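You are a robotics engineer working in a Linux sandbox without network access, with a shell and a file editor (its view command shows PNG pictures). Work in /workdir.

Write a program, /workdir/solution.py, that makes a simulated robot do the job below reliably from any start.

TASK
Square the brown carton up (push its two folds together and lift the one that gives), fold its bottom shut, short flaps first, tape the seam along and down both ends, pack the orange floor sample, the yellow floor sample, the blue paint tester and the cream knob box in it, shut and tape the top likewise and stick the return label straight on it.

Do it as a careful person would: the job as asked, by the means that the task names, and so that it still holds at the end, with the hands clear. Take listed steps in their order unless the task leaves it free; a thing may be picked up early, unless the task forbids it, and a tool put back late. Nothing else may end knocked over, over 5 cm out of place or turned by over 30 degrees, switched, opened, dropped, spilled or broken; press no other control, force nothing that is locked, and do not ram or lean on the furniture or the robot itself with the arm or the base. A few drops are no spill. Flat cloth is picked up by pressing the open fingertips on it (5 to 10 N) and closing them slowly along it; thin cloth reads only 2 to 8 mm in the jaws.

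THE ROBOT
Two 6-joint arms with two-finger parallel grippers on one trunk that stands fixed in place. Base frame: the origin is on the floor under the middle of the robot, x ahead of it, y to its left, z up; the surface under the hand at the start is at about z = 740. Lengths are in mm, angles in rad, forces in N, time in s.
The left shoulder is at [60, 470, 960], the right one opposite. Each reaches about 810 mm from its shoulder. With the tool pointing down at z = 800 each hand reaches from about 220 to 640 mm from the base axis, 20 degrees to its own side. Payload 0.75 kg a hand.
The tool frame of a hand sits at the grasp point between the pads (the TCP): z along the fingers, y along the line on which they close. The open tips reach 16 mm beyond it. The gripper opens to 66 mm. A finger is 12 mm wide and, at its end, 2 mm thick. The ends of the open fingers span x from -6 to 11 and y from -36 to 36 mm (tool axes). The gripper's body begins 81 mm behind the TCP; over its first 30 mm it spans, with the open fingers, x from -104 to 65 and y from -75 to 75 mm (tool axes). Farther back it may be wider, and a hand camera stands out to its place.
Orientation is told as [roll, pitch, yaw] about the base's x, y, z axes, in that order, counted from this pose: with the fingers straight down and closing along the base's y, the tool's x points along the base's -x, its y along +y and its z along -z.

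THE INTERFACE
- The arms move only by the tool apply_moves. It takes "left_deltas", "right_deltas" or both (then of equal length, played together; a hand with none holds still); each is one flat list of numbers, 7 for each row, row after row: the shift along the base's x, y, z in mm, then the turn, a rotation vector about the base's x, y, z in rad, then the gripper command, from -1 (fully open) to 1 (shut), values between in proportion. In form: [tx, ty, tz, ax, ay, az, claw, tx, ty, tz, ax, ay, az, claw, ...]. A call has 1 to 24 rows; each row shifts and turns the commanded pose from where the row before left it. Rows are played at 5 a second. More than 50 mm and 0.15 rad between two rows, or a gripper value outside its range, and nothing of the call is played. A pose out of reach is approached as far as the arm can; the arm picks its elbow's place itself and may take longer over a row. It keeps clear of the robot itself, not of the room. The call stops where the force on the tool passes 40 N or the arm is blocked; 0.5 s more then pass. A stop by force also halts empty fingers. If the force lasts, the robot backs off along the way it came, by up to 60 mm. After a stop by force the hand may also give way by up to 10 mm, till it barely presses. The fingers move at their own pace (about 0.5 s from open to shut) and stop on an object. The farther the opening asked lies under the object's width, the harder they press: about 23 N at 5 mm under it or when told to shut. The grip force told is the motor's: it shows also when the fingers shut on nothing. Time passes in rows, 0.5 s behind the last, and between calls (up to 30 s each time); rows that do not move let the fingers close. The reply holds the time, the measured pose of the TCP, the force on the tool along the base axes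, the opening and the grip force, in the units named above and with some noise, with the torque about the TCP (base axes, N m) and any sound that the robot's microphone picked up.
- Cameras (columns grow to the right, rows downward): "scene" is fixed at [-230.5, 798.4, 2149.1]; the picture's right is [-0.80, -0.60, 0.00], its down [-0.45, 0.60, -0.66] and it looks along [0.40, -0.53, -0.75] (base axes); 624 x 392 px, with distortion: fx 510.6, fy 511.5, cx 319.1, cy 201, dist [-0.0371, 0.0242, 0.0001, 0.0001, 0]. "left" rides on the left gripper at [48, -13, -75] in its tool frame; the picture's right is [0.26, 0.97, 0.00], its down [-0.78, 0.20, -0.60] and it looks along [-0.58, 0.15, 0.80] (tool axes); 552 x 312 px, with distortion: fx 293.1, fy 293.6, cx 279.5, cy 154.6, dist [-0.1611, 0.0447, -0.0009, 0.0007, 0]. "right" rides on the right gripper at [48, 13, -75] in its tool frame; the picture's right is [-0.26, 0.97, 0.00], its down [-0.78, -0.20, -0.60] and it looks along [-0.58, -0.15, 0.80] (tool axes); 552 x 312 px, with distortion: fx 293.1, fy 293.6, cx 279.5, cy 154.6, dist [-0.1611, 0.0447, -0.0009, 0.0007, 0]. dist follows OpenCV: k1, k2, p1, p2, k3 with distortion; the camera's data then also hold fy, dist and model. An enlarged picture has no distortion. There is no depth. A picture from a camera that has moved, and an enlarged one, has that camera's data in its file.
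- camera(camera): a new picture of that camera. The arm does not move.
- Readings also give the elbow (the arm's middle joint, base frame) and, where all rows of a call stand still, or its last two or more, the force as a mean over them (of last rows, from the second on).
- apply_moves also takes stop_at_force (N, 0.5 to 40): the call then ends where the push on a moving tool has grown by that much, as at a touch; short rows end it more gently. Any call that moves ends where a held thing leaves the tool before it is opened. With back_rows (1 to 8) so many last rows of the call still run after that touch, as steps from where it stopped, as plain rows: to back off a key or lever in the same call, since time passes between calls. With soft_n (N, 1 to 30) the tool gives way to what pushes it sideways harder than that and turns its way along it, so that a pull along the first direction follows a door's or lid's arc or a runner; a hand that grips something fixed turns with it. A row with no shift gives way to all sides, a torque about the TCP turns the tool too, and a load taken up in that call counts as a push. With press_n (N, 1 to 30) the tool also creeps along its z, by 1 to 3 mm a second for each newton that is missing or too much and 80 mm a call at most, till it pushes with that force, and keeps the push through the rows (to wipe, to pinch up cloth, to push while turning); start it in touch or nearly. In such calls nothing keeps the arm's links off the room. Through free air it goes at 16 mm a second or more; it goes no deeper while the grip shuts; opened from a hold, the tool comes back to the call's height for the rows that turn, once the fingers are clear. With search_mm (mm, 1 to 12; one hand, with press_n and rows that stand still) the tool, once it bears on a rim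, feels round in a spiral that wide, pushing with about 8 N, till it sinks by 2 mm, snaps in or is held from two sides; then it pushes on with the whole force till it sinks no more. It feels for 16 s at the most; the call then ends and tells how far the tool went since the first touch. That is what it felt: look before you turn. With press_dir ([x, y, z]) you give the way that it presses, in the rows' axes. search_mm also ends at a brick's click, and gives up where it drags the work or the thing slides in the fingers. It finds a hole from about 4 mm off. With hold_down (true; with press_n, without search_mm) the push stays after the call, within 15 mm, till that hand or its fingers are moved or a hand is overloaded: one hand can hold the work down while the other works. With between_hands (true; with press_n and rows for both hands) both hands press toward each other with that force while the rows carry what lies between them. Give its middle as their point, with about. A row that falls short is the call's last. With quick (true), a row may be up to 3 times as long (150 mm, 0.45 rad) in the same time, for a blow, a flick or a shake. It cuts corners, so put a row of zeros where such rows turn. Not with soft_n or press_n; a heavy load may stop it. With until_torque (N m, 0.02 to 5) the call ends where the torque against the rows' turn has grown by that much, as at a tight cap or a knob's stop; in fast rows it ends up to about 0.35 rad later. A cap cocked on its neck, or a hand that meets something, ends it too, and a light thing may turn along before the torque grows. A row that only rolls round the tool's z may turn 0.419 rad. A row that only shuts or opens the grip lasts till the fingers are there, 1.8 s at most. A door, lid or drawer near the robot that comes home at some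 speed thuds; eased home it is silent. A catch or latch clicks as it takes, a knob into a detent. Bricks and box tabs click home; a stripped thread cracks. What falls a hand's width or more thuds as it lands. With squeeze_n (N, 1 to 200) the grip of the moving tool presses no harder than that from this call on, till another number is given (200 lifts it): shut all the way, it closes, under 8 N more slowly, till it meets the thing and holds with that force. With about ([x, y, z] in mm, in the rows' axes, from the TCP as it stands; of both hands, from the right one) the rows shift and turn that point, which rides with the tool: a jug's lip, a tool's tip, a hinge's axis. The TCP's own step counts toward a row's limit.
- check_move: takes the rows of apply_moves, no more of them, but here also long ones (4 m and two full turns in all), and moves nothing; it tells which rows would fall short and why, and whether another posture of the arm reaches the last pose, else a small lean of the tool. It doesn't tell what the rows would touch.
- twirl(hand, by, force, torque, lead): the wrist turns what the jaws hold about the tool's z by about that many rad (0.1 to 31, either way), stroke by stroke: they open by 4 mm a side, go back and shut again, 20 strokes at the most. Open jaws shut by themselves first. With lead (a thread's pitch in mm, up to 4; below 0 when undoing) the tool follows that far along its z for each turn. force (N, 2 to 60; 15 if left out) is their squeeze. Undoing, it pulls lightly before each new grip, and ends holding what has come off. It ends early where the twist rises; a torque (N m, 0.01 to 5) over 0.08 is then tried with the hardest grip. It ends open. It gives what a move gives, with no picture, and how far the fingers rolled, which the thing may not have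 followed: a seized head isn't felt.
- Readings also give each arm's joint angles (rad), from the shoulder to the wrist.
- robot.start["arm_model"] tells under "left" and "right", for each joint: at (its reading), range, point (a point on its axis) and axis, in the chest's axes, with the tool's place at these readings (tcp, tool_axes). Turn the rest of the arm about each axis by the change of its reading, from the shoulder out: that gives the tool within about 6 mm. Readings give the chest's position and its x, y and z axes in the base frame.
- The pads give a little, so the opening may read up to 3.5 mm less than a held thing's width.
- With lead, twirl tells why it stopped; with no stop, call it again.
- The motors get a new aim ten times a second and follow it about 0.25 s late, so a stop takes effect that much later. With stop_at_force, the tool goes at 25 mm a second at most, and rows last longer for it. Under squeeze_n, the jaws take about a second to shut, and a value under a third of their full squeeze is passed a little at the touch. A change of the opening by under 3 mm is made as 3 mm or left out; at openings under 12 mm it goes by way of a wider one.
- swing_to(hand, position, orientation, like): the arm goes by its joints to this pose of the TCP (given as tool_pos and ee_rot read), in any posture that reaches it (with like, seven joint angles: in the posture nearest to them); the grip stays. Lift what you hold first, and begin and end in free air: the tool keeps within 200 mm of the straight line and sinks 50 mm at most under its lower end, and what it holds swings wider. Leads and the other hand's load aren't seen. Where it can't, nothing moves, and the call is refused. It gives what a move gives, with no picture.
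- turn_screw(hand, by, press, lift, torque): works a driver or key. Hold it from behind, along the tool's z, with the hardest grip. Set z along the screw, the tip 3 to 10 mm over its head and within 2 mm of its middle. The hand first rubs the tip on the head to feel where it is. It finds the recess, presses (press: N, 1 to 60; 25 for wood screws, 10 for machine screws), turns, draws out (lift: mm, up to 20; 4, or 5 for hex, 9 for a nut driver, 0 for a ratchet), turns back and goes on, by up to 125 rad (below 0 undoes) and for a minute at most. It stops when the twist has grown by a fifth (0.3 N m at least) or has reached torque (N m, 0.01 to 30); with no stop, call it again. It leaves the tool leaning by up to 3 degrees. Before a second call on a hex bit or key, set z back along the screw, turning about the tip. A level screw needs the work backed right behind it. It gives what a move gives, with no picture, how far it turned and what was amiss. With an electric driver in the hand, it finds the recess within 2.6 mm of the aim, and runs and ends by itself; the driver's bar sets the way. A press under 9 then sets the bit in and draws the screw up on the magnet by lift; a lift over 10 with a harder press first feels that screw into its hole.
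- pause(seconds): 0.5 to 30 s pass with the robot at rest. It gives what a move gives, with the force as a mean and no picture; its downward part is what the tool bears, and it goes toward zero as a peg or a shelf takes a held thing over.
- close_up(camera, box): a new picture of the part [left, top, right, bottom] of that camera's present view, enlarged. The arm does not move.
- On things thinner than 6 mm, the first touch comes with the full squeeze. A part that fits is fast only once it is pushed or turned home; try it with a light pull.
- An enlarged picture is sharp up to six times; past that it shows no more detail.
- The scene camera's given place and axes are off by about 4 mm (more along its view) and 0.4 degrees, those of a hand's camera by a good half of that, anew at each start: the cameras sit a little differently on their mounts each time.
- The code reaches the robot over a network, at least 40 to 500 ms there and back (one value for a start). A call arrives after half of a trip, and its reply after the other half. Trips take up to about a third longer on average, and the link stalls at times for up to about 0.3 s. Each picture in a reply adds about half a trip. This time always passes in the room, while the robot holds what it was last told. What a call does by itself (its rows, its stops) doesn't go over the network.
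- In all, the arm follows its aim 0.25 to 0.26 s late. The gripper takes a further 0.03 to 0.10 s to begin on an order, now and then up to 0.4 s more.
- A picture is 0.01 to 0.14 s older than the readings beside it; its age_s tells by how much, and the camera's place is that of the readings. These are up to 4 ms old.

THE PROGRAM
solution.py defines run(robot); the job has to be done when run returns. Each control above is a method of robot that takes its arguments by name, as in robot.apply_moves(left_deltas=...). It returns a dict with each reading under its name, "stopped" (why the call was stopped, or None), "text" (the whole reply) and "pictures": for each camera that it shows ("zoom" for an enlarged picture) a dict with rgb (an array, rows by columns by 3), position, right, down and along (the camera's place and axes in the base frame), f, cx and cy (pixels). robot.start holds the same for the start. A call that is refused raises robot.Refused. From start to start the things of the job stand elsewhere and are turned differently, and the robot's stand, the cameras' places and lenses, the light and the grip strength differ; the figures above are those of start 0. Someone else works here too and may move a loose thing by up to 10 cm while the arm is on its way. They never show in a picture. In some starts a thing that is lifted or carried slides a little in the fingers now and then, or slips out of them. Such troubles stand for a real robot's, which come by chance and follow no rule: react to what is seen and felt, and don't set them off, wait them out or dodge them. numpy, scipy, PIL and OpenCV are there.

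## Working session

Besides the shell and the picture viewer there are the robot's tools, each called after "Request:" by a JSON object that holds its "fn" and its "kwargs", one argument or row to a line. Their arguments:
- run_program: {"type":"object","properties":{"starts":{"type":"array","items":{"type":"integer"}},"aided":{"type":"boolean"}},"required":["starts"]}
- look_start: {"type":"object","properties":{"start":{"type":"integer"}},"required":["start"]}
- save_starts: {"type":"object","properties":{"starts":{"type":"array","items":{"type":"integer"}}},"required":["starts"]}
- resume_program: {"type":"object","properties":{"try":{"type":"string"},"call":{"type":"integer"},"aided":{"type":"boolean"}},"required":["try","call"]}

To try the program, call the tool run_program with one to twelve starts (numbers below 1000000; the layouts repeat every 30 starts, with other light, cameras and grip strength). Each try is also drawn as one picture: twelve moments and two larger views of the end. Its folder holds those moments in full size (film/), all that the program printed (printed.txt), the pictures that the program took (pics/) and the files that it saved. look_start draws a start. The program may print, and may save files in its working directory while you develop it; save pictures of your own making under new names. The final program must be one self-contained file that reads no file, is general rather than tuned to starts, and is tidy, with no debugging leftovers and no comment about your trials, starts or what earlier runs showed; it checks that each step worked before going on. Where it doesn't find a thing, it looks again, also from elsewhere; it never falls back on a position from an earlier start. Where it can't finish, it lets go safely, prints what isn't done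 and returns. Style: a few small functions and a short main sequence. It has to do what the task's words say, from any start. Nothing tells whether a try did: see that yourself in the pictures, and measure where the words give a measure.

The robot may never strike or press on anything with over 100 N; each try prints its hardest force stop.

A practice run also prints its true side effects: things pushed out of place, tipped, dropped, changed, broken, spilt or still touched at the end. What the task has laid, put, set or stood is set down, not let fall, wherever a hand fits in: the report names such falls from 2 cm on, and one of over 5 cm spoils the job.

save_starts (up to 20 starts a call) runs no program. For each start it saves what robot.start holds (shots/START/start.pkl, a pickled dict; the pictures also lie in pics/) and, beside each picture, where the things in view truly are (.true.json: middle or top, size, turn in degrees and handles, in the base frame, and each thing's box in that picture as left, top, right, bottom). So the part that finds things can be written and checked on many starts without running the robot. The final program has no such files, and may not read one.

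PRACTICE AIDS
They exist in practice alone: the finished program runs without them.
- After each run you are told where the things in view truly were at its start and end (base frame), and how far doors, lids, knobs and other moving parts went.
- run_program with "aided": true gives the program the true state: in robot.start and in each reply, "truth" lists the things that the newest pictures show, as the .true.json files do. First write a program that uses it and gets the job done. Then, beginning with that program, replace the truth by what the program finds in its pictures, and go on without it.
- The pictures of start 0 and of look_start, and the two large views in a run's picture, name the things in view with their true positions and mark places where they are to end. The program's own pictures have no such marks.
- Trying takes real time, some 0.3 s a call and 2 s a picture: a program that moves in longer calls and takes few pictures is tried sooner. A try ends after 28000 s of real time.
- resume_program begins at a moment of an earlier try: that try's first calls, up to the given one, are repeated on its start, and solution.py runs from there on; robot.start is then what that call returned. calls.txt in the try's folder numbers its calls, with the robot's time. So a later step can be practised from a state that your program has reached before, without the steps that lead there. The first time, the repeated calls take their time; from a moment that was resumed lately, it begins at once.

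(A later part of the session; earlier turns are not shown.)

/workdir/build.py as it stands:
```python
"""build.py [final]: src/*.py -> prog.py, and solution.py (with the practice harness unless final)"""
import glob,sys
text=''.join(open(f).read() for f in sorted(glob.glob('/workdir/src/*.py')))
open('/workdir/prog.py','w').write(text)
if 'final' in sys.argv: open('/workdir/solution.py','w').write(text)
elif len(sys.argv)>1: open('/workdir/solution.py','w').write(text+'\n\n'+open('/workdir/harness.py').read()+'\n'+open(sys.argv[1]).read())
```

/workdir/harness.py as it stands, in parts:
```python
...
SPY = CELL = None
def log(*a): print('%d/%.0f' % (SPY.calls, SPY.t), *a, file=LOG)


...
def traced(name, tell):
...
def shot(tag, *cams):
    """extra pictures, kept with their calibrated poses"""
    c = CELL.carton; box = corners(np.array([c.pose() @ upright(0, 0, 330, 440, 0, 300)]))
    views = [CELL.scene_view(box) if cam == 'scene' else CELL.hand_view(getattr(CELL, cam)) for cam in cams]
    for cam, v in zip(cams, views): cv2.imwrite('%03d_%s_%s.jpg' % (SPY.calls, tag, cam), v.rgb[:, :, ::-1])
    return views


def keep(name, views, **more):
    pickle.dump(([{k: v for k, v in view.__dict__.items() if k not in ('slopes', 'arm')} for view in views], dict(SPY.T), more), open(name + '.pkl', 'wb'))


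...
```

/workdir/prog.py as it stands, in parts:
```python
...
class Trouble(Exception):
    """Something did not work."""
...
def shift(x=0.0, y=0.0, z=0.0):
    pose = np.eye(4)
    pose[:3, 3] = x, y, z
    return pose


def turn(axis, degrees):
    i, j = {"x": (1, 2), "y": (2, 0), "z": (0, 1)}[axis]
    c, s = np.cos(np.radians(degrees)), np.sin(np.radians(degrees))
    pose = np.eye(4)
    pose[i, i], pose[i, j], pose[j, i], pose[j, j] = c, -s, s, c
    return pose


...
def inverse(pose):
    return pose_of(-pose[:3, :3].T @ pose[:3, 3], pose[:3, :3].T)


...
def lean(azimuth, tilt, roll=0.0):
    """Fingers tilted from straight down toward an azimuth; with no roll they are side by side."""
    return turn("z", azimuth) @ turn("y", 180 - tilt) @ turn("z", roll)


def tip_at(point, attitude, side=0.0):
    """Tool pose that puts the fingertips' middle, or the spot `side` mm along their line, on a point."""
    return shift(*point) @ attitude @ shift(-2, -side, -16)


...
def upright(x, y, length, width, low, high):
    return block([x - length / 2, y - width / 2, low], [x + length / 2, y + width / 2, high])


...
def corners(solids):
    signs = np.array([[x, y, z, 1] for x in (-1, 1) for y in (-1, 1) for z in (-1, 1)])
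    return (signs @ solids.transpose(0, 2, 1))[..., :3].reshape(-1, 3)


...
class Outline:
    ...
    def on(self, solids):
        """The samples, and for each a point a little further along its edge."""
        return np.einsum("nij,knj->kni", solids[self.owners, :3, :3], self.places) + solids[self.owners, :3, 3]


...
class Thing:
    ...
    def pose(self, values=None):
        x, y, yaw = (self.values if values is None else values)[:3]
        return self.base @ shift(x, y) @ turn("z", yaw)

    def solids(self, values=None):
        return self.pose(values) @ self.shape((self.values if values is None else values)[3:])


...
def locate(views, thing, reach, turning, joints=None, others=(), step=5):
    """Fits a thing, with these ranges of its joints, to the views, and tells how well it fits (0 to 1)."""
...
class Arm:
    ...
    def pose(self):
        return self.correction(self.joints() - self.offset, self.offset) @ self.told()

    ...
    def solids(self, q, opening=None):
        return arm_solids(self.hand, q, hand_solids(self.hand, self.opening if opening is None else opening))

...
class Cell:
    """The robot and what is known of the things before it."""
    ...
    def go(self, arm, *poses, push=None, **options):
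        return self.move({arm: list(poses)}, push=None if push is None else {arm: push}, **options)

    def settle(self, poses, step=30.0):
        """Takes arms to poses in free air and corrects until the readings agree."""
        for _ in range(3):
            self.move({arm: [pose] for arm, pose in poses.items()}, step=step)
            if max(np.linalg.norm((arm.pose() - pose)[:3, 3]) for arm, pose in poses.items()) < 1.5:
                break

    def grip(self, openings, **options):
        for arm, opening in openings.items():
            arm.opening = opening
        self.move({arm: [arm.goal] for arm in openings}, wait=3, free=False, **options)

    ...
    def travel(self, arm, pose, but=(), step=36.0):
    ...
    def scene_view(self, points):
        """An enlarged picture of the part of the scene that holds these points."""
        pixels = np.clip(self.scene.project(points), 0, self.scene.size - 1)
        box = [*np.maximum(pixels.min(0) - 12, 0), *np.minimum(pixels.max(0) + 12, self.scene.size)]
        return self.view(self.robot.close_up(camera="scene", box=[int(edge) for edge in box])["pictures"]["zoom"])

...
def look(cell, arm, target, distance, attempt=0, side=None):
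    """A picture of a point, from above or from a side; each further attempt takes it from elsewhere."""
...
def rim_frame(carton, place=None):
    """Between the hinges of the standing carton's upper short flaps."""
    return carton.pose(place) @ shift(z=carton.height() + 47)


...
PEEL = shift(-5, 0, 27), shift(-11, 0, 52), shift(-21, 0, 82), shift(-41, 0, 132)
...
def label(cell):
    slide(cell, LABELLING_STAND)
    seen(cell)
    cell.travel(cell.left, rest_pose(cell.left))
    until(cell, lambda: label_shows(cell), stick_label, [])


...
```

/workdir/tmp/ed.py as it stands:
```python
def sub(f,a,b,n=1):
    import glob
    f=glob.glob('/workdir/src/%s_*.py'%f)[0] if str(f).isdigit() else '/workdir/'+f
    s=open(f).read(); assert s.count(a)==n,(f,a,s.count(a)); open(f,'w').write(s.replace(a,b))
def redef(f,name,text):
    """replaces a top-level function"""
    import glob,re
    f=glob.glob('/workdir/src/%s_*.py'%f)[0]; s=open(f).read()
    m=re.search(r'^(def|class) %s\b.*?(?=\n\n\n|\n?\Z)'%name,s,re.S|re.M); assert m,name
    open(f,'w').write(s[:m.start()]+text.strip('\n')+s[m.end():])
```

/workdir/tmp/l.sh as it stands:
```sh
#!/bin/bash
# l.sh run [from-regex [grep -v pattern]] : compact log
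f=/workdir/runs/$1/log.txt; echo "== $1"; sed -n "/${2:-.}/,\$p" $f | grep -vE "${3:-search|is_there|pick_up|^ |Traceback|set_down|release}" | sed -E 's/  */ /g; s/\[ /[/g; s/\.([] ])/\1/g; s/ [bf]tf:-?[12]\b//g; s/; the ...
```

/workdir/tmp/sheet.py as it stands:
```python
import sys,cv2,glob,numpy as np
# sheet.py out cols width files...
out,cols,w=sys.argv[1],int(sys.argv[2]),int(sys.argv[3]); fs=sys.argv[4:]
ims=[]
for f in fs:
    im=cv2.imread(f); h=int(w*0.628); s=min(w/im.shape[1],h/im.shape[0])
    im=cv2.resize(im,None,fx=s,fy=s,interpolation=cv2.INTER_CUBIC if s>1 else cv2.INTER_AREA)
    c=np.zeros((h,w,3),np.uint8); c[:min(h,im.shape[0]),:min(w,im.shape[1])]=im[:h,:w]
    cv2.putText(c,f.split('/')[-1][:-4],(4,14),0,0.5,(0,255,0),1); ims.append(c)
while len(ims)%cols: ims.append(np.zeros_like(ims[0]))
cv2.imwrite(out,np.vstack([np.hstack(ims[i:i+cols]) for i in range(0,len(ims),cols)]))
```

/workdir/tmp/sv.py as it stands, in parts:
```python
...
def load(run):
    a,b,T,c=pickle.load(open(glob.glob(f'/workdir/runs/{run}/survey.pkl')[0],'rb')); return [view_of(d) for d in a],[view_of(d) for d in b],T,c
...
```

```bash
cd /workdir; cat > tmp/e6.py <<'E'
RESUME='/workdir/runs/102_start17/ckpt_10.pkl'
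LAST=11
_go2=Cell.go
def go2(cell, arm, *poses, **k):
    if arm is cell.right and k.get('step') in (4, 8) and len(poses) in (4, 5):
        v=shot('pre','right','scene'); keep('%03d_label'%SPY.calls, v, rim=rim_frame(cell.carton), tool=arm.pose(), label=cell.label.pose()); log('label', SPY.T.get('return label'))
    r=_go2(cell, arm, *poses, **k)
    if arm is cell.right and k.get('step') in (4, 8) and len(poses) in (4, 5):
        v=shot('post','right','scene'); log('label', SPY.T.get('return label'))
    return r
Cell.go=go2
E
python3 build.py tmp/e6.py; cat src/3_sight.py; sed -n 1,200p src/5_survey.py
```

```text
# ---------------------------------------------------------------- pictures

def grid(*axes):
    return np.stack(np.meshgrid(*axes, indexing="ij"), -1).reshape(-1, len(axes))


def span(reach, step):
    return np.arange(-(reach // step), reach // step + 1) * step


def normals_of(pixels):
    tangent = pixels[1] - pixels[0]
    return tangent[..., ::-1] * [1, -1] / (np.linalg.norm(tangent, axis=-1, keepdims=True) + 1e-9)


def contrast(slopes, normals):
    """How clearly an edge with these normals shows in the colour slopes."""
    across = ((slopes[..., :3] * normals[..., :1] + slopes[..., 3:] * normals[..., 1:])**2).sum(-1)
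    return np.maximum(np.sqrt(across) - 1.5 * np.sqrt(np.abs((slopes**2).sum(-1) - across)), 0)


class View:
    """A picture with its camera, and the parts of the robot that stand in its way."""

    def __init__(self, picture):
        axes = np.column_stack([picture["right"], picture["down"], picture["along"]])
        self.pose = self.told = pose_of(picture["position"], Rotation.from_matrix(axes).as_matrix())
        self.rgb, self.blockers = np.array(picture["rgb"]), np.zeros((0, 4, 4))
        self.focus = np.array([picture["f"], picture.get("fy", picture["f"])])
        self.centre = np.array([picture["cx"], picture["cy"]])
        self.bend = picture.get("dist", np.zeros(5))
        self.size = np.array(self.rgb.shape[1::-1])
        tone = cv2.GaussianBlur(np.log(self.rgb.astype(np.float32) + 25), (0, 0), 0.7)
        self.slopes = np.dstack([cv2.Sobel(tone, -1, 1, 0), cv2.Sobel(tone, -1, 0, 1)]) / 8

    def project(self, points, pose=None):
        local = apply(inverse(self.pose if pose is None else pose), points)
        depth = np.maximum(local[..., 2], 1)
        x, y = np.clip(local[..., 0] / depth, -3, 3), np.clip(local[..., 1] / depth, -3, 3)
        k1, k2, p1, p2, k3 = self.bend
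        r = x * x + y * y
        return self.centre + self.focus * np.stack([x * k + 2 * p1 * x * y + p2 * (r + 2 * x * x),
                                                    y * k + 2 * p2 * x * y + p1 * (r + 2 * y * y)], -1)

    def scale(self, point):
        """Pixels to the millimetre."""
        return self.focus[0] / np.linalg.norm(point - self.pose[:3, 3])

    def frames(self, pixels):
        return ((pixels > 3) & (pixels < self.size - 4)).all(-1)

    def shows(self, points, solids=()):
        seen = self.frames(self.project(points))
        for obstacles, margin in ((self.pose @ self.blockers, 2.0), (solids, -0.2)):
            if len(obstacles) and seen.any():
                seen[seen] = ~hidden(points[seen], self.pose[:3, 3], obstacles, margin)
        return seen

    def at(self, image, pixels):
        columns, rows = np.moveaxis(np.clip(np.rint(pixels), 0, self.size - 1).astype(int), -1, 0)
        return image[rows, columns]

    def edges(self, slack):
        """For eight directions, how surely an edge runs within some pixels: from 0 to 1."""
        strength = [contrast(self.slopes, np.float32(sincos(90 - 22.5 * k))) for k in range(8)]
        wide = cv2.dilate(np.dstack(strength), np.ones((2 * int(slack) + 1,) * 2, np.uint8))
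        wide = cv2.GaussianBlur(wide, (0, 0), 0.5 + slack / 3)
        return wide / (wide + 0.04)

    def support(self, edges, pixels):
        """How much better than chance rows of projected samples lie on edges."""
        normals = normals_of(pixels)
        bins = np.rint(np.arctan2(normals[..., 1], normals[..., 0]) * 8 / np.pi).astype(int) % 8
        columns, rows = np.moveaxis(np.clip(np.rint(pixels[0]), 0, self.size - 1).astype(int), -1, 0)
        return ((edges[rows, columns, bins] - 0.2) * self.frames(pixels[0])).sum(-1)

    def match(self, points, solids, reach):
        """The samples in sight, their normals, the nearest clear edge point along each, and its weight."""
        seen = self.shows(points[0], solids)
        pixels = self.project(points[:, seen])
        normals, steps = normals_of(pixels), span(reach + 1, 0.5)
        if not seen.any():
            return seen, normals, pixels[0], np.zeros(0)
        line = pixels[0][:, None] + steps[:, None] * normals[:, None]
        lines = np.float32([line + k * normals[:, None, ::-1] * [1, -1] for k in (-1.5, 0, 1.5)])
        profile = sum(contrast(cv2.remap(self.slopes, one, None, cv2.INTER_LINEAR), normals[:, None]) for one in lines) / 3
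        before, here, after = profile[:, :-2], profile[:, 1:-1], profile[:, 2:]
        clear = here / (here + 0.06) * (here >= before) * (here > after) * (here > 0.012)
        best = np.arange(len(line)), (clear * np.exp(-(steps[1:-1] / reach)**2)).argmax(1)
        peak = (after - before) / (2 * (2 * here - before - after) + 1e-6)
        offset = steps[1:-1][best[1]] + 0.5 * np.clip(peak[best], -1, 1)
        return seen, normals, pixels[0] + offset[:, None] * normals, clear[best]

    def tints(self, points):
        """Redness, yellowness and brightness at points, each against the table's; NaN where it is black."""
        image = cv2.GaussianBlur(self.rgb.astype(np.float32), (0, 0), 0.8) + 8
        pixels = self.project(grid(range(300, 760, 10), range(-600, 400, 10), [TABLE]))
        wood = self.at(image, pixels[self.frames(pixels)])
        wood = wood[(wood[:, 0] > 1.25 * wood[:, 2]) & (wood[:, 0] > 58)]
        pixels = self.project(points)
        logs = np.log(self.at(image, pixels) / (np.median(wood, 0) if len(wood) > 30 else [172, 129, 90]))
        logs[~self.frames(pixels) | (logs.max(-1) < -1)] = np.nan
        red, green, blue = np.moveaxis(logs, -1, 0)
        return red - green, green - blue, green


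COLOURS = {"white": lambda red, yellow, light: (abs(red + 0.28) < 0.14) & (yellow < -0.13) & (light > 0.15),
           "red": lambda red, yellow, light: (red > 0.45) & (yellow < 0.12),
           "blue": lambda red, yellow, light: red < -0.43,
           "yellow": lambda red, yellow, light: (yellow > 0.18) & (red < 0.03),
           "orange": lambda red, yellow, light: (red + 0.3 * np.maximum(light, 0) > 0.13) & (yellow > -0.1)}


def coloured(views, colour, points, solids=()):
    """For each point, the share of the views in which it has a colour."""
    votes, voters = 0.0, 0.3
    for view in views:
        tints = view.tints(points)
        seen = np.isfinite(tints[0])
        if len(solids):
            seen &= ~hidden(points, view.pose[:3, 3], solids, 4.0)
        votes, voters = votes + (seen & COLOURS[colour](*tints)), voters + seen
    return votes / voters


# ---------------------------------------------------------------- fitting things to pictures

def solve(views, matches, outline, model, values, prior, spread, tolerance):
    """One robust Gauss-Newton step; the model gives the cameras' poses and the solids for its values."""
    def misfit(trial):
        poses, solids = model(trial)
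        points = outline.on(solids)[0]
        return np.concatenate([((view.project(points[seen], pose) - targets) * normals).sum(1)
                               for view, pose, (seen, normals, targets, _) in zip(views, poses, matches)])

    errors, ways = misfit(values), np.diag(spread)[spread > 0]
    slopes = np.array([(misfit(values + 1e-3 * way) - errors) / 1e-3 for way in ways])
    weighted = slopes * np.concatenate([match[3] for match in matches]) / (1 + (errors / tolerance)**2)
    pull = (values - prior)[spread > 0] / spread[spread > 0]
    return values - np.linalg.solve(weighted @ slopes.T + np.eye(len(ways)), weighted @ errors + pull) @ ways


def refine(views, outline, model, values, prior, spread, reaches, others=()):
    """Draws a model onto the nearest edges; gives its values and the share of its outline that lies on one."""
    for reach in reaches:
        poses, solids = model(values)
        for view, pose in zip(views, poses):
            view.pose = pose
        matches = [view.match(outline.on(solids), np.array([*solids, *others]), reach) for view in views]
        values = solve(views, matches, outline, model, values, prior, np.array(spread, float), reach / 3)
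    weights = np.concatenate([match[3] for match in matches])
    return values, (weights > 0).sum() / (len(weights) + 5)


def sweep(views, thing, outline, reach, yaws, step, others):
    """The values, on a grid of places and yaws, at which a thing's outline fits the views best."""
    moves = grid(span(reach, step), span(reach, step), [0])
    edges = [view.edges(0.6 * step * view.scale(thing.pose()[:3, 3])) for view in views]
    best = -np.inf, thing.values
    for yaw in yaws:
        values = np.r_[thing.values[:2], thing.values[2] + yaw, thing.values[3:]]
        solids, scores = thing.solids(values), 0
        points = outline.on(solids)
        for view, edge in zip(views, edges):
            seen = points[:, None, view.shows(points[0], np.array([*solids, *others]))]
            scores += view.support(edge, view.project(seen + (moves @ thing.base[:3, :3].T)[:, None]))
        values[:2] += moves[scores.argmax(), :2]
        best = max(best, (scores.max(), values), key=lambda entry: entry[0])
    return best[1]


def best_of(views, thing, outline, trials, others):
    """Of some values for a thing, those with which its outline fits the views best."""
    edges = [view.edges(2 * view.scale(thing.pose()[:3, 3])) for view in views]

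    def score(values):
        solids = thing.solids(values)
        points = outline.on(solids)
        return sum(view.support(edge, view.project(points[:, view.shows(points[0], np.array([*solids, *others]))]))
                   for view, edge in zip(views, edges))

    return max(trials, key=score)


def locate(views, thing, reach, turning, joints=None, others=(), step=5):
    """Fits a thing, with these ranges of its joints, to the views, and tells how well it fits (0 to 1)."""
    joints = joints or {}
    size = np.linalg.norm(corners(thing.solids()) - thing.pose()[:3, 3], axis=1).max()
    pace = 1.4 * np.degrees(step / size)
    for _ in range(2 if joints else 1):
        outline = Outline(thing.solids(), size / 9, thing.rounds)
        thing.values = sweep(views, thing, outline, reach, span(turning, pace), step, others)
        for k, (low, high) in joints.items():
            trials = [np.r_[thing.values[:k], angle, thing.values[k + 1:]] for angle in range(low, high + 1, 3)]
            thing.values = best_of(views, thing, outline, trials, others)
    thing.values = sweep(views, thing, outline, 1.5 * step, span(min(turning, pace), pace / 2), step / 3, others)
    spread = [10, 10, 10 if turning else 0] + [10 * (k in joints) for k in range(3, len(thing.values))]
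    poses, outline = [view.pose for view in views], Outline(thing.solids(), size / 25, thing.rounds)
    thing.values, fit = refine(views, outline, lambda values: (poses, thing.solids(values)), thing.values,
                               thing.values, spread, (step + 1, 4, 3, 2, 1.5), others)
    return fit


def align(view, solids):
    """Turns and shifts a camera of unsure pose until it sees solids where they are."""
    outline, edges, start = Outline(solids, 8), view.edges(1), view.pose
    points = outline.on(solids)[:, ::2]
    points, moves = points[:, view.shows(points[0], solids)], grid(span(36, 2), span(36, 2))
    scores = {roll: view.support(edges, view.project(points, start @ turn("z", roll))[:, None] + moves[:, None])
              for roll in span(6, 2)}
    roll = max(scores, key=lambda angle: scores[angle].max())
    right, down = np.degrees(moves[scores[roll].argmax()] / view.focus)
    return refine([view], outline, lambda values: ([start @ nudge(values)], solids), np.array([0, 0, 0, down, -right, roll]),
                  np.zeros(6), [12, 12, 12, 4, 4, 4], (8, 6, 5, 4, 3, 2, 1.5))[1]


# ---------------------------------------------------------------- finding the things

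def rest(cell):
    """Takes both hands out of the way; the left one may have to wait for the right one."""
    with suppress(Trouble):
        cell.travel(cell.left, rest_pose(cell.left))
    for arm in reversed(cell.arms):
        cell.travel(arm, rest_pose(arm))


def step_aside(cell, points):
    """Parks the arms where they hide the fewest of these points from the scene camera."""
    for arm in cell.arms:
        poses = [tip_at([260, y * arm.side, z], lean(0, tilt))
                 for y, z, tilt in grid((380, 470, 600), (900, 1000, 1100), (10, 40, 70))]
        options = [(hidden(points, cell.scene.pose[:3, 3], arm.solids(q), 10).sum(), k)
                   for k, q in enumerate(posture(arm.hand, pose) for pose in poses)
                   if joint_room(q) > 8 and arm.clearance([q], cell.obstacles(arm)) > 30]
        cell.travel(arm, poses[min(options)[1]])


def find_flat_carton(cell):
    """Searches the whole bench, with the scene camera or else with the hands' cameras; gives the view used."""
    carton = cell.carton
    step_aside(cell, grid(range(280, 600, 40), range(-280, 200, 40), [TABLE]))
    for arm in (None, *cell.arms):
        if arm:
            cell.travel(arm, next(cell.viewpoints(arm, [430, 0, TABLE], 420, 0.8)))
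        view = cell.hand_view(arm) if arm else cell.scene_view(corners(BENCH[None]))
        carton.values[:3] = 430, -60, 10
        carton.values = sweep([view], carton, Outline(carton.solids(), 25), 200, span(90, 4), 10, ())
        if locate([view], carton, 15, 6) > (0.6 if arm else 0.75):
            return
    raise Trouble("the flat carton was not found")


def varied_views(cell, arm, count):
    """Pictures of the flat carton from postures that differ as much as they can."""
    target = apply(cell.carton.pose(), [0, 40 * arm.side, 0])
    poses = list(cell.viewpoints(arm, target, 340))
    postures, chosen = np.array([posture(arm.hand, pose) for pose in poses]), [0]
    for _ in range(count - 1):
        chosen.append((np.abs(postures[:, None] - postures[chosen]) @ [2, 2, 2, 1, 1, 0.5]).min(1).argmax())
    views = []
    for k in sorted(chosen, key=lambda k: postures[k, 3] + 0.3 * postures[k, 5]):
        cell.travel(arm, poses[k])
        views.append(cell.hand_view(arm))
    cell.travel(arm, rest_pose(arm))
    return views


def calibrate(cell, views, things):
    """Finds the joints' offsets and the cameras' errors with which all views agree on the things."""
    shapes = [thing.shape(thing.values[3:]) for thing in things]
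    starts = np.cumsum([0] + [len(shape) for shape in shapes])

    def model(values):
        solids = [on_table(*place) @ shape for place, shape in zip(values[30:].reshape(-1, 3), shapes)]
        return [cell.camera_pose(view, values[:30].reshape(5, 6)) for view in views], np.concatenate(solids)

    prior = np.r_[np.zeros(30), np.ravel([thing.values[:3] for thing in things])]
    spread = np.array(2 * [1, 0.6, 0.6, 2.5, 2.5, 2.5] + 2 * [1.8, 1.8, 4, 0.25, 0.25, 0.25]
                      + [4, 4, 8, 0.4, 0.4, 0.4] + len(things) * [30, 30, 5])
    values = np.r_[cell.errors.ravel(), prior[30:]]
    solids = model(values)[1]
    outline = Outline(solids, 8, {start + k: thing.rounds[k] for start, thing in zip(starts, things) for k in thing.rounds})
    matches = [view.match(outline.on(solids), solids, 4) for view in views]
    for tolerance in (30, 10, 3, 1) if not cell.errors.any() else ():
        values = solve(views, matches, outline, model, values, prior, spread, tolerance)
    values, fit = refine(views, outline, model, values, prior, spread, (5, 4, 3, 2, 1.5))
    cell.errors = values[:30].reshape(5, 6)
    for arm, offset in zip(cell.arms, cell.errors):
        arm.set_offset(offset)
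    for thing, place in zip(things, values[30:].reshape(-1, 3)):
        thing.values[:3] = place
    return fit


def candidates(views, thing, others):
    """The few places on the bench where the views show most of a thing's colour, and little of it around."""
    xs, ys, mark = np.arange(250, 800, 7), np.arange(-620, 480, 7), thing.boxes[0]
    share = coloured(views, thing.colour, grid(xs, ys, [TABLE + mark[2, 3] + mark[2, 2]]), others)
    near, wide = (cv2.GaussianBlur(share.reshape(len(xs), -1), (0, 0), mark[1, 1] / k) for k in (10, 3.5))
    score = near - wide
    peaks = np.argwhere((score == cv2.dilate(score, np.ones((9, 9)))) & (score > 0.06))
    return [(xs[i], ys[j]) for i, j in sorted(peaks, key=lambda peak: -score[tuple(peak)])[:4]]


def likeness(views, thing, reach, turning, others):
    """Fits a thing to the three views that show it best, and tells how well its edges and its colour agree."""
    def top():
        return apply(thing.solids()[0], grid(span(0.7, 0.35), span(0.7, 0.35), [1]))

    points = np.r_[top(), corners(thing.solids())]
    views = sorted(views, key=lambda view: -view.shows(points, others).mean()**3 * view.scale(points[0]))[:3]
    fit = locate(views, thing, reach, turning, others=others, step=4)
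    return fit * min(1, 2.5 * coloured(views, thing.colour, top(), others).mean())


def find(views, thing, carton, others):
    """Looks for a thing all over the bench; tells whether it is there."""
    best = 0.7, thing.values, thing.base
    for x, y in candidates(views, thing, others):
        thing.values, thing.base = np.array([x, y, 0.0]), shift(z=TABLE + 9 * carton.covers([[x, y, 0]]))
        fit = likeness(views, thing, 20, thing.turning, others)
        best = max(best, (fit, thing.values, thing.base), key=lambda entry: entry[0])
    fit, thing.values, thing.base = best
    return fit > 0.7


def look(cell, arm, target, distance, attempt=0, side=None):
    """A picture of a point, from above or from a side; each further attempt takes it from elsewhere."""
    arm.opening = arm.opening if arm.load else OPEN
    options = cell.viewpoints(arm, target, distance, *() if side is None else (0.88, side))
    poses = list(islice(options, 12 * attempt + 1))
    if not poses:
        raise Trouble("there is nowhere to look from")
    cell.travel(arm, poses[-1])
    return cell.hand_view(arm)


def search(cell, thing, arms, views=()):
    """Finds a thing anywhere on the bench, with more and more pictures of where it was last seen and of the rest."""
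    views, others, known = list(views), cell.solids([thing]), thing in cell.things
    spots = [thing.values[:2]] * known + [(430, 270), (450, -400), (640, 150), (640, -200), (400, 0)]
    for attempt, (x, y) in enumerate([*spots, *spots]):
        if views and (find(views, thing, cell.carton, others) or known and attempt == 1 and is_there(cell, thing, views, 0.85, 110)):
            return views
        arm = min(arms, key=lambda arm: -y * arm.side)
        if y * arm.side > -60:
            with suppress(Trouble):
                views.append(look(cell, arm, [x, y, TABLE + 20], 340, attempt // len(spots)))
    raise Trouble(f"the {thing.name} was not found")


def is_there(cell, thing, views, least, reach=12):
    """Fits a thing to views of the place where it was last seen; it keeps its values if it is not there."""
    expected = thing.values
    others = cell.solids([other for other in cell.things if other.name == thing.name])
    there = locate(views, thing, reach, min(thing.turning, 8 + reach), others=others, step=4) > least
    thing.values = thing.values if there else expected
    return there


def survey(cell):
    """Calibrates arms and cameras on the flat carton, then finds everything else."""
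    carton = cell.carton
    for _ in range(3):
        find_flat_carton(cell)
        views = [cell.scene_view(corners(BENCH[None]))]
        pictures = [view for arm in cell.arms for view in varied_views(cell, arm, 7)]
        views += [view for view in pictures if align(view, carton.solids()) > 0.6]
        if len(views) > 11 and calibrate(cell, views, [carton]) > 0.85:
            break
        cell.errors[:] = 0
    else:
        raise Trouble("the cameras could not be calibrated")
    views += [look(cell, arm, [x, y * arm.side, TABLE], 380) for arm in cell.arms for x, y in ((640, 180), (450, 340))]
    cell.things = [carton]
    for thing in (cell.label, cell.gun, *cell.goods):
        views = search(cell, thing, cell.arms, views)
        cell.things.append(thing)
    cell.wall, cell.unexplored = min(cell.wall, cell.gun.values[1] - 180), []
    calibrate(cell, views, cell.things)


def watch_carton(cell, arms, joints, reach=30, turning=12):
    """Fits the carton, with these ranges of its joints, to fresh pictures; tells whether it fits them."""
    carton, views = cell.carton, [cell.hand_view(arm) for arm in cell.arms if arm not in arms]
    expected = carton.values
    for attempt in range(2):
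        middle = apply(carton.pose(), [0, 0, carton.height(expected[3]) + 40 * bool(carton.pitch)])
        views += [look(cell, arm, middle, 420, attempt) for arm in arms]
        if attempt:
            views.append(cell.scene_view(corners(carton.solids())))
        if locate(views, carton, reach * (1 + 2 * attempt), turning * (1 + attempt), joints, cell.solids([carton])) > 0.75:
            return True
        carton.values = expected
    return False
```

Request:
{"fn": "resume_program", "kwargs": {
  "try": "102_start17",
  "call": 623,
  "aided": true
}}

```text
start 17: the program ran to its end; ended at 1433 s after 69 calls; force stops 0; side effects: none; picture: runs/105_start17/film.png
truly, at the start (base frame, mm): brown carton middle [366.0, 53.0, 742.0], turned -77.0 degrees; orange floor sample middle [329.0, 315.0, 750.0], turned -72.0 degrees; brown carton inside top [323.0, 42.0, 823.0], turned -77.0 degrees; yellow floor sample middle [472.0, 276.0, 750.0], turned -114.0 degrees; blue paint tester middle [608.0, 96.0, 760.0], turned 142.0 degrees; cream knob box middle [577.0, 232.0, 759.0], turned -31.0 degrees; return label middle [667.0, -182.0, 815.0], turned -90.0 degrees; brown carton back bottom flap middle [315.0, -124.0, 751.0], turned to 0.0 degrees (shut 90.0, open 0.0); brown carton back wall middle [403.0, -103.0, 751.0], turned to 178.0 degrees (shut 90.0, open 0.0); brown carton front bottom flap middle [277.0, 32.0, 742.0], turned to 0.0 degrees (shut 90.0, open 0.0); brown carton left bottom flap middle [274.0, 62.0, 748.0], turned to 0.0 degrees (shut 90.0, open 0.0); brown carton left top flap middle [444.0, 102.0, 748.0], turned to 0.0 degrees (shut 90.0, open 0.0); brown carton left wall middle [359.0, 82.0, 748.0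], turned to 2.0 degrees (shut 90.0, open 0.0); brown carton back top flap middle [492.0, -81.0, 751.0], turned to 0.0 degrees (shut 90.0, open 0.0); brown carton front top flap middle [455.0, 74.0, 742.0], turned to 0.0 degrees (shut 90.0, open 0.0); red tape gun middle [435.0, -264.0, 769.0], turned -3.0 degrees
truly, at the end (base frame, mm): brown carton middle [473.0, 42.0, 792.0], turned -68.0 degrees; return label middle [356.0, -6.0, 845.0], turned 24.0 degrees; brown carton right top flap middle [423.0, -57.0, 837.0], turned to 92.8 degrees (shut 90.0, open 0.0); brown carton left top flap middle [373.0, 76.0, 836.0], turned to 94.3 degrees (shut 90.0, open 0.0); brown carton back top flap middle [361.0, -8.0, 843.0], turned to 90.4 degrees (shut 90.0, open 0.0); brown carton front top flap middle [436.0, 27.0, 843.0], turned to 90.4 degrees (shut 90.0, open 0.0); brown carton right wall middle [439.0, -95.0, 792.0], turned to 88.3 degrees (shut 90.0, open 0.0); brown carton left wall middle [357.0, 113.0, 792.0], turned to 88.3 degrees (shut 90.0, open 0.0); brown carton back wall middle [323.0, -23.0, 792.0], turned to 91.7 degrees (shut 90.0, open 0.0); red tape gun middle [428.0, -266.0, 769.0], turned -2.0 degrees; label feeder middle [693.0, -181.0, 777.0], turned -90.0 degrees; carton leaflet middle [789.0, 129.0, 873.0], turned -82.0 degrees
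truly, parts that move: brown carton back bottom flap turns from 90 (shut) to 0 (open) degrees: 0 at the start, -82.6 to 90.5 on the way, 90 at the end; brown carton back wall turns from 90 (shut) to 0 (open) degrees: 178 at the start, 45 to 178 on the way, 91.7 at the end; brown carton front bottom flap turns from 90 (shut) to 0 (open) degrees: 0 at the start, -0.1 to 90.5 on the way, 90 at the end; brown carton left bottom flap turns from 90 (shut) to 0 (open) degrees: 0 at the start, -12.5 to 167.3 on the way, 89.7 at the end; brown carton left top flap turns from 90 (shut) to 0 (open) degrees: 0 at the start, -13 to 166 on the way, 94.3 at the end; brown carton left wall turns from 90 (shut) to 0 (open) degrees: 2 at the start, 2 to 135 on the way, 88.3 at the end; brown carton back top flap turns from 90 (shut) to 0 (open) degrees: 0 at the start, -4.5 to 90.4 on the way, 90.4 at the end; brown carton front top flap turns from 90 (shut) to 0 (open) degrees: 0 at the start, -1.3 to 90.5 on the way, 90.4 at the end
done
```

```bash
cd /workdir; W=260 tmp/l.sh 105_start17 . xxx | cut -c1-200; python3 tmp/sheet.py tmp/s.png 4 400 $(ls runs/105_start17/*_p[ro]*.jpg)
```

```text
== 105_start17
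634/1323 slide l err[2 1 -2] w0 r err[1 0 -6] w0 | [474 41 792] -68.0/90 bbf:90 btf:90 fbf:90 ftf:90 lbf:90 ltf:95 lw:88 rbf:90 rtf:93
638/1331 watch_carton fit 0.88 [395 4 21 92 90 97 90 97] | [474 41 792] -68.0/90 bbf:90 btf:90 fbf:90 ftf:90 lbf:90 ltf:95 lw:88 rbf:90 rtf:93
641/1339 is_there label fit 0.95 [660 -189 -1] miss [-7 -7 -1]
645/1351 is_there label fit 0.86 [663 -191 -1] miss [-4 -9 -1]
652/1358 label {'name': 'return label', 'centre': [668.0, -183.0, 822.0], 'size': [76.0, 114.0, 0.0], 'yaw': -92.0, 'tilt': 3, 'foot_top_z': [815.0, 829.0]}
655/1363 label {'name': 'return label', 'centre': [617.0, -179.0, 914.0], 'size': [76.0, 114.0, 0.0], 'yaw': -93.0, 'tilt': 36, 'foot_top_z': [881.0, 946.0]}
662/1379 label {'name': 'return label', 'centre': [349.0, 2.0, 896.0], 'size': [76.0, 114.0, 0.0], 'yaw': 25.0, 'tilt': 37, 'foot_top_z': [860.0, 931.0]}
665/1385 label {'name': 'return label', 'centre': [356.0, -5.0, 854.0], 'size': [76.0, 114.0, 0.0], 'yaw': 24.0, 'tilt': 7, 'foot_top_z': [845.0, 864.0]}
686/1416 stick_label l err[1 -1 1] w48 r err[1 -0 3] w14 | [473 42 792] -68.0/90 bbf:90 btf:90 fbf:90 ftf:90 lbf:90 ltf:94 lw:88 rbf:90 rtf:93
691/1431 label_shows True fit 0.94 [-43 1 93] {'name': 'return label', 'centre': [356.0, -6.0, 845.0], 'size': [76.0, 114.0, 0.0], 'yaw': 24.0, 'tilt': 0, 'foot_top_z': [844.0, 845.0]}
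692/1433 == checkpoint 11 after label it 
```

View /workdir/tmp/s.png

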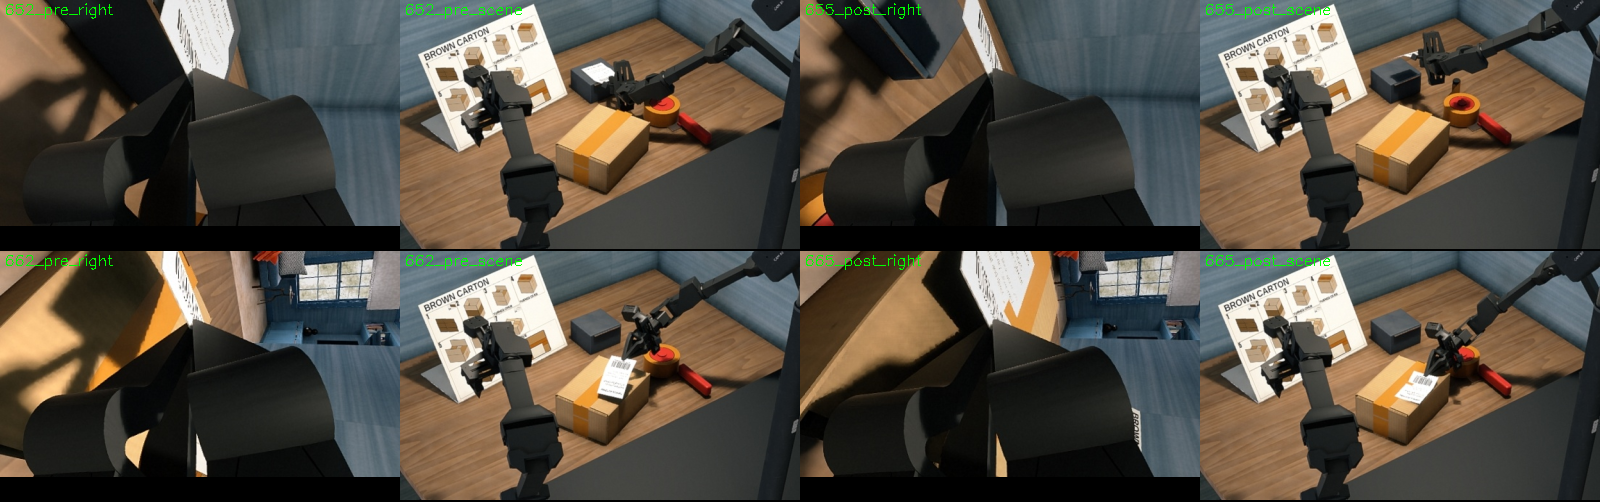

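```bash
cd /workdir; grep -n "class Thing" -A32 src/2_solids.py; grep -n "def tip_at" -B12 -A8 src/1_poses.py; cd tmp; python3 - <<'E'
from ed import *
redef(8,'stick_label','''
class HeldLabel(Thing):
    """The label in the jaws, on a base at the fingertips; its joint is the angle by which it droops."""

    def __init__(self, base):
        super().__init__("label", [upright(46, 0, 114, 76, 0, 0.6)], values=(0, 0, 0, 13))
        self.base = base

    def shape(self, joints):
        return turn("y", *joints) @ self.boxes


def peel_label(cell):
    """Peels the label off its feeder by its free end; gives the hand's azimuth to it."""
    arm = cell.right

    def room(grasp):
        way = [cell.label.pose() @ pose for pose in (grasp @ shift(z=-40), grasp, *PEEL @ grasp)]
        return min(cell.room(arm, way, [cell.label], 22), 18)

    grasps = [tip_at([-46, 0, 73], lean(azimuth, tilt, 90)) for azimuth in (0, -8, 8, -16, 16, -25, 25, 35) for tilt in (68, 60, 52)]
    grasp, pinch = hover(cell, arm, cell.label, sorted(grasps, key=room, reverse=True))
    cell.settle({arm: shift(z=8) @ pinch @ shift(z=-40)})
    cell.settle({arm: pinch}, step=6)
    cell.grip({arm: 0})
    cell.go(arm, *[cell.label.pose() @ peel @ grasp for peel in PEEL], step=8)
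    return np.degrees(np.arctan2(grasp[1, 2], grasp[0, 2]))


def label_grasp(cell, base):
    """The right hand's pose to the label that hangs from it, as the cameras show it."""
    label = HeldLabel(base)
    middle = label.solids()[0]
    views = [look(cell, cell.left, middle[:3, 3], 280, side=middle[:3, 2] / np.linalg.norm(middle[:3, 2])),
             cell.scene_view(corners(label.solids()))]
    if locate(views, label, 16, 18, {3: (0, 27)}, step=4) < 0.6:
        raise Trouble("the label does not hang from the fingers")
    return inverse(label.pose([0, *label.values[1:]])) @ cell.right.goal


def stick_label(cell):
    """Lays the label on the near flap, far end first, and presses it on."""
    (left, right), rim = cell.arms, rim_frame(cell.carton)

    def over(y, z):
        return rim @ shift(-36, y, 6.5 + z) @ turn("z", 90) @ turn("y", 24)

    grasp = turn("y", -24) @ tip_at([0, 0, 0], lean(peel_label(cell), 66, 90))
    cell.travel(right, over(-30, 130) @ grasp, step=15)
    cell.settle({right: over(-30, 100) @ grasp})
    with suppress(Trouble):
        grasp = label_grasp(cell, over(-30, 100))
    cell.settle({right: over(-28, 75) @ grasp}, step=10)
    cell.go(right, *[over(y, z) @ grasp for y, z in ((-30, 55), (-35, 40), (-40, 25), (-43, 12), (-44, 3))], step=4, free=False)
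    left.opening, hold = 0, rim @ tip_at([-36, 20, 6.5], lean(-90, 30))
    cell.travel(left, shift(z=60) @ hold)
    cell.go(left, shift(z=8) @ hold)
    cell.go(left, hold, push=[0, 0, -8], step=4, free=False)
    cell.grip({right: 14})
    cell.go(right, over(-52, 8) @ grasp, over(-70, 10) @ grasp, step=3)
    cell.go(right, over(-130, 60) @ grasp)
    cell.go(left, shift(z=15) @ hold, push=[0, 0, 0])
    left.opening = 48
    for y in (45, 15, -15, -45):
        spot = rim @ tip_at([-36, y, 6.5], lean(-90, 30))
        cell.go(left, shift(z=15) @ spot)
        cell.go(left, spot, push=[0, 0, -8], step=5, free=False)
        cell.go(left, shift(z=15) @ spot, push=[0, 0, 0])
    cell.go(left, shift(z=70) @ spot)
''')
E
cd ..; cat >> harness.py <<'E'
traced('label_grasp', lambda r, cell, *a: ('fit %.2f' % locate.fit, locate.values, SPY.T.get('return label', {}).get('yaw'), SPY.T.get('return label', {}).get('tilt')))
E
cat > tmp/e6.py <<'E'
RESUME='/workdir/runs/102_start17/ckpt_10.pkl'
LAST=11
_hover=hover
def hover(cell, arm, thing, *a):
    g, p = _hover(cell, arm, thing, *a)
    cell.label.values[2] += 8; cell.label.values[1] += 0
    return g, cell.label.pose() @ g
_lg=label_grasp
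def label_grasp(cell, base):
    try: return _lg(cell, base)
    finally: shot('lab','left','scene')
E
python3 build.py tmp/e6.py; python3 - <<'E'
import sys; sys.path.insert(0,'/workdir')
from prog import *
a=tip_at([-36,-30,6.5+100], lean(90+8,66,90)); b=shift(-36,-30,106.5)@turn('z',90)@turn('y',24)@turn('y',-24)@tip_at([0,0,0],lean(8,66,90))
print(np.abs(a-b).max()); print(HeldLabel(np.eye(4)).solids().round(1))
E
```

```text
99:class Thing:
100-    """Boxes that follow from a few values: x, y and yaw on a base, then the angles of any joints."""
101-
102-    def __init__(self, name, boxes=(), rounds=(), colour=None, turning=90, weight=0.8, values=(0, 0, 0)):
103-        self.name, self.boxes, self.rounds, self.colour, self.turning = name, np.array(boxes), rounds, colour, turning
104-        self.weight, self.values, self.base = weight, np.array(values, float), shift(z=TABLE)
105-
106-    def shape(self, joints):
107-        return self.boxes
108-
109-    def pose(self, values=None):
110-        x, y, yaw = (self.values if values is None else values)[:3]
111-        return self.base @ shift(x, y) @ turn("z", yaw)
112-
113-    def solids(self, values=None):
114-        return self.pose(values) @ self.shape((self.values if values is None else values)[3:])
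115-
116-
117-class Carton(Thing):
118-    """The carton: x runs across the seam, y along it. Lying, its open end faces -x; standing, upward.
119-
120-    Its joints are the angle between its walls, then the near, right, far and left flap of that end.
121-    """
122-
123-    def __init__(self):
124-        super().__init__("carton", values=(0, 0, 0, 2, 0, 0, 0, 0))
125-        self.pitch, self.sealed = 0, False
126-
127-    def shape(self, joints):
128-        wall, *flaps = joints
129-        sin, cos = sincos(wall)
130-        solids, corner = [], turn("y", self.pitch) @ turn("z", -90) @ shift(-110 - 80 * cos, 0, -80 * sin)
131-        for k, flap in enumerate(flaps):
73-
74-
75-def nudge(values):
76-    """The pose of a small shift (mm) and turn (degrees)."""
77-    return pose_of(values[:3], Rotation.from_rotvec(values[3:], degrees=True).as_matrix())
78-
79-
80-def lean(azimuth, tilt, roll=0.0):
81-    """Fingers tilted from straight down toward an azimuth; with no roll they are side by side."""
82-    return turn("z", azimuth) @ turn("y", 180 - tilt) @ turn("z", roll)
83-
84-
85:def tip_at(point, attitude, side=0.0):
86-    """Tool pose that puts the fingertips' middle, or the spot `side` mm along their line, on a point."""
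87-    return shift(*point) @ attitude @ shift(-2, -side, -16)
88-
89-
90-# ---------------------------------------------------------------- kinematics
91-
92-UPPER_ARM, FOREARM, WRIST, CRANK = 305.85, 300.0, 199.8, 11.22
93-JOINT_LOW = np.array([-168, -98, 8, -168, -99, -167])
3.552713678800501e-15
[[[ 55.5   0.    0.1  44.9]
  [  0.   38.    0.    0. ]
  [-12.8   0.    0.3 -10.1]
  [  0.    0.    0.    1. ]]]
```

Request:
{"fn": "resume_program", "kwargs": {
  "try": "102_start17",
  "call": 623,
  "aided": true
}}

```text
start 17: the program ran to its end; ended at 1435 s after 65 calls; force stops 0; side effects: none; picture: runs/106_start17/film.png
truly, at the start (base frame, mm): brown carton middle [366.0, 53.0, 742.0], turned -77.0 degrees; orange floor sample middle [329.0, 315.0, 750.0], turned -72.0 degrees; brown carton inside top [323.0, 42.0, 823.0], turned -77.0 degrees; yellow floor sample middle [472.0, 276.0, 750.0], turned -114.0 degrees; blue paint tester middle [608.0, 96.0, 760.0], turned 142.0 degrees; cream knob box middle [577.0, 232.0, 759.0], turned -31.0 degrees; return label middle [667.0, -182.0, 815.0], turned -90.0 degrees; brown carton back bottom flap middle [315.0, -124.0, 751.0], turned to 0.0 degrees (shut 90.0, open 0.0); brown carton back wall middle [403.0, -103.0, 751.0], turned to 178.0 degrees (shut 90.0, open 0.0); brown carton front bottom flap middle [277.0, 32.0, 742.0], turned to 0.0 degrees (shut 90.0, open 0.0); brown carton left bottom flap middle [274.0, 62.0, 748.0], turned to 0.0 degrees (shut 90.0, open 0.0); brown carton left top flap middle [444.0, 102.0, 748.0], turned to 0.0 degrees (shut 90.0, open 0.0); brown carton left wall middle [359.0, 82.0, 748.0], turned to 2.0 degrees (shut 90.0, open 0.0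); brown carton back top flap middle [492.0, -81.0, 751.0], turned to 0.0 degrees (shut 90.0, open 0.0); brown carton front top flap middle [455.0, 74.0, 742.0], turned to 0.0 degrees (shut 90.0, open 0.0); red tape gun middle [435.0, -264.0, 769.0], turned -3.0 degrees
truly, at the end (base frame, mm): brown carton middle [474.0, 40.0, 792.0], turned -69.0 degrees; return label middle [364.0, -1.0, 845.0], turned 18.0 degrees; brown carton right top flap middle [424.0, -59.0, 837.0], turned to 92.8 degrees (shut 90.0, open 0.0); brown carton left top flap middle [374.0, 75.0, 836.0], turned to 94.3 degrees (shut 90.0, open 0.0); brown carton back top flap middle [361.0, -9.0, 843.0], turned to 90.4 degrees (shut 90.0, open 0.0); brown carton front top flap middle [436.0, 25.0, 843.0], turned to 90.4 degrees (shut 90.0, open 0.0); brown carton right wall middle [439.0, -96.0, 792.0], turned to 88.3 degrees (shut 90.0, open 0.0); brown carton left wall middle [358.0, 112.0, 792.0], turned to 88.3 degrees (shut 90.0, open 0.0); brown carton back wall middle [323.0, -24.0, 792.0], turned to 91.7 degrees (shut 90.0, open 0.0); red tape gun middle [428.0, -266.0, 769.0], turned -2.0 degrees; label feeder middle [693.0, -181.0, 777.0], turned -90.0 degrees; carton leaflet middle [789.0, 129.0, 873.0], turned -82.0 degrees
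truly, parts that move: brown carton back bottom flap turns from 90 (shut) to 0 (open) degrees: 0 at the start, 0 to 0 on the way, 0 at the end; brown carton back wall turns from 90 (shut) to 0 (open) degrees: 178 at the start, 91.7 to 178 on the way, 91.7 at the end; brown carton front bottom flap turns from 90 (shut) to 0 (open) degrees: 0 at the start, 0 to 0 on the way, 0 at the end; brown carton left bottom flap turns from 90 (shut) to 0 (open) degrees: 0 at the start, 0 to 0 on the way, 0 at the end; brown carton left top flap turns from 90 (shut) to 0 (open) degrees: 0 at the start, 0 to 95.3 on the way, 94.3 at the end; brown carton left wall turns from 90 (shut) to 0 (open) degrees: 2 at the start, 2 to 88.3 on the way, 88.3 at the end; brown carton back top flap turns from 90 (shut) to 0 (open) degrees: 0 at the start, 0 to 90.4 on the way, 90.4 at the end; brown carton front top flap turns from 90 (shut) to 0 (open) degrees: 0 at the start, 0 to 90.5 on the way, 90.4 at the end
done
```

```bash
cd /workdir; d=$(ls -d runs/106_*); W=260 tmp/l.sh $(basename $d) . xxx | cut -c1-200; python3 tmp/sheet.py tmp/s.png 3 400 $(ls $d/*_lab_*.jpg $d/*stick_label*jpg)
```

```text
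== 106_start17
633/1322 slide l err[2 1 -1] w0 r err[-0 1 -5] w0 | [474 39 792] -69.0/90 bbf:90 btf:90 fbf:90 ftf:90 lbf:90 ltf:95 lw:88 rbf:90 rtf:93
637/1330 watch_carton fit 0.87 [394 3 20 92 90 97 90 97] | [474 39 792] -69.0/90 bbf:90 btf:90 fbf:90 ftf:90 lbf:90 ltf:95 lw:88 rbf:90 rtf:93
640/1338 is_there label fit 0.96 [660 -189 -1] miss [-7 -7 -1]
644/1350 is_there label fit 0.85 [664 -191 -1] miss [-3 -9 -1]
657/1381 label_grasp fit 0.77 [5 12 -4 11] 14.0 38
682/1418 stick_label l err[1 -3 1] w48 r err[3 -0 4] w14 | [474 40 792] -69.0/90 bbf:90 btf:90 fbf:90 ftf:90 lbf:90 ltf:94 lw:88 rbf:90 rtf:93
687/1433 label_shows True fit 0.92 [-33 4 86] {'name': 'return label', 'centre': [364.0, -1.0, 845.0], 'size': [76.0, 114.0, 0.0], 'yaw': 18.0, 'tilt': 0, 'foot_top_z': [844.0, 845.0]}
688/1434 == checkpoint 11 after label it 
```

View /workdir/tmp/s.png

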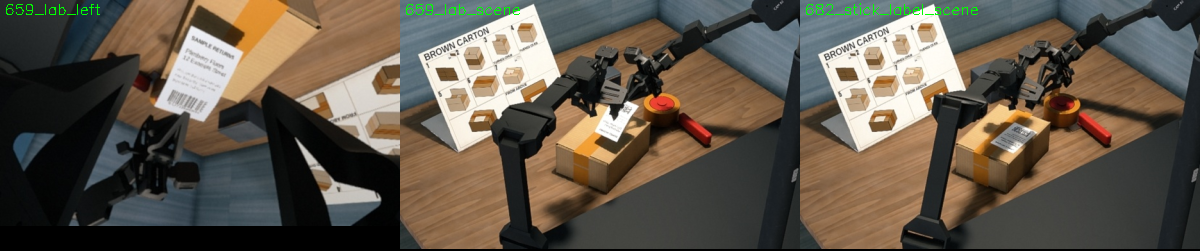

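```bash
cd /workdir; W=200 tmp/l.sh 102_start27 . "is_there|pick_up|^ |release" | head -40; python3 tmp/sheet.py tmp/s.png 3 520 runs/102_start27/film/00_* $(ls runs/102_start27/*_scene.jpg | head -4) runs/102_start27/film/11_*; python3 - <<'E'
import json,glob
for f in glob.glob('/workdir/shots/27/pics/*scene*.true.json'):
    d=json.load(open(f)); 
    for t in (d if isinstance(d,list) else d.get('things',d)):
        if 'flap' not in t['name'] and 'wall' not in t['name']: print(t['name'],t.get('centre'),t.get('yaw'),t.get('size'))
E
```

```text
== 102_start27
52/150 search label [544 -207 2] miss [3 7 0]
52/150 search tape gun [569 -354 8] miss [2 7 1]
52/150 search orange sample [325 260 1] miss [0 4 0]
52/150 search yellow sample [621 262 -70] miss [-2 8 0]
52/150 search knob box [538 237 86] miss [-1 6 -1]
52/150 search paint tester [449 265 0] miss [-1 5 0]
52/150 survey [[0.4, 0.1, 0.2, 0.4, 0.3, 0.3], [0.4, 0.2, 0.2, 0.3, -2.0, -1.3]] [473 4 89] [3 6 0] [1 6 1] [-1 2 1] [-2 5 -0] [-1 4 0] [-2 3 0]
53/173 == checkpoint 1 after find the things 
77/217 set_down [370 370 0]
95/253 set_down [510 370 0]
111/282 set_down [610 355 90]
112/283 == checkpoint 2 after lay the goods ready 
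117/295 watch_carton fit 0.98 [473 4 90 2 0 0 0 0] | [391 2 742] -1.0/0 lw:2
128/321 slide l err[-1 -1 -2] w0 r err[-2 2 2] w0 | [464 120 742] -34.0/0 lw:2
137/336 watch_carton fit 0.34 [462 -20 0 2 0 0 0 0] | [464 120 742] -34.0/0 lw:2
137/336 STOP in square the carton Trouble('the carton is not as expected') 
145/356 let_go
brown carton [391.0, 2.0, 742.0] -1.0 [220.0, 101.0, 4.0]
orange floor sample [325.0, 256.0, 750.0] -179.0 [100.0, 50.0, 20.0]
brown carton inside None -1.0 [208.0, 148.0]
yellow floor sample [623.0, 254.0, 750.0] 110.0 [120.0, 48.0, 20.0]
blue paint tester [450.0, 260.0, 760.0] 142.0 [54.0, 54.0, 41.0]
cream knob box [539.0, 231.0, 759.0] -93.0 [70.0, 45.0, 38.0]
return label [541.0, -214.0, 815.0] -88.0 [76.0, 114.0, 0.0]
label feeder [567.0, -213.0, 777.0] -88.0 [120.0, 118.0, 75.0]
```

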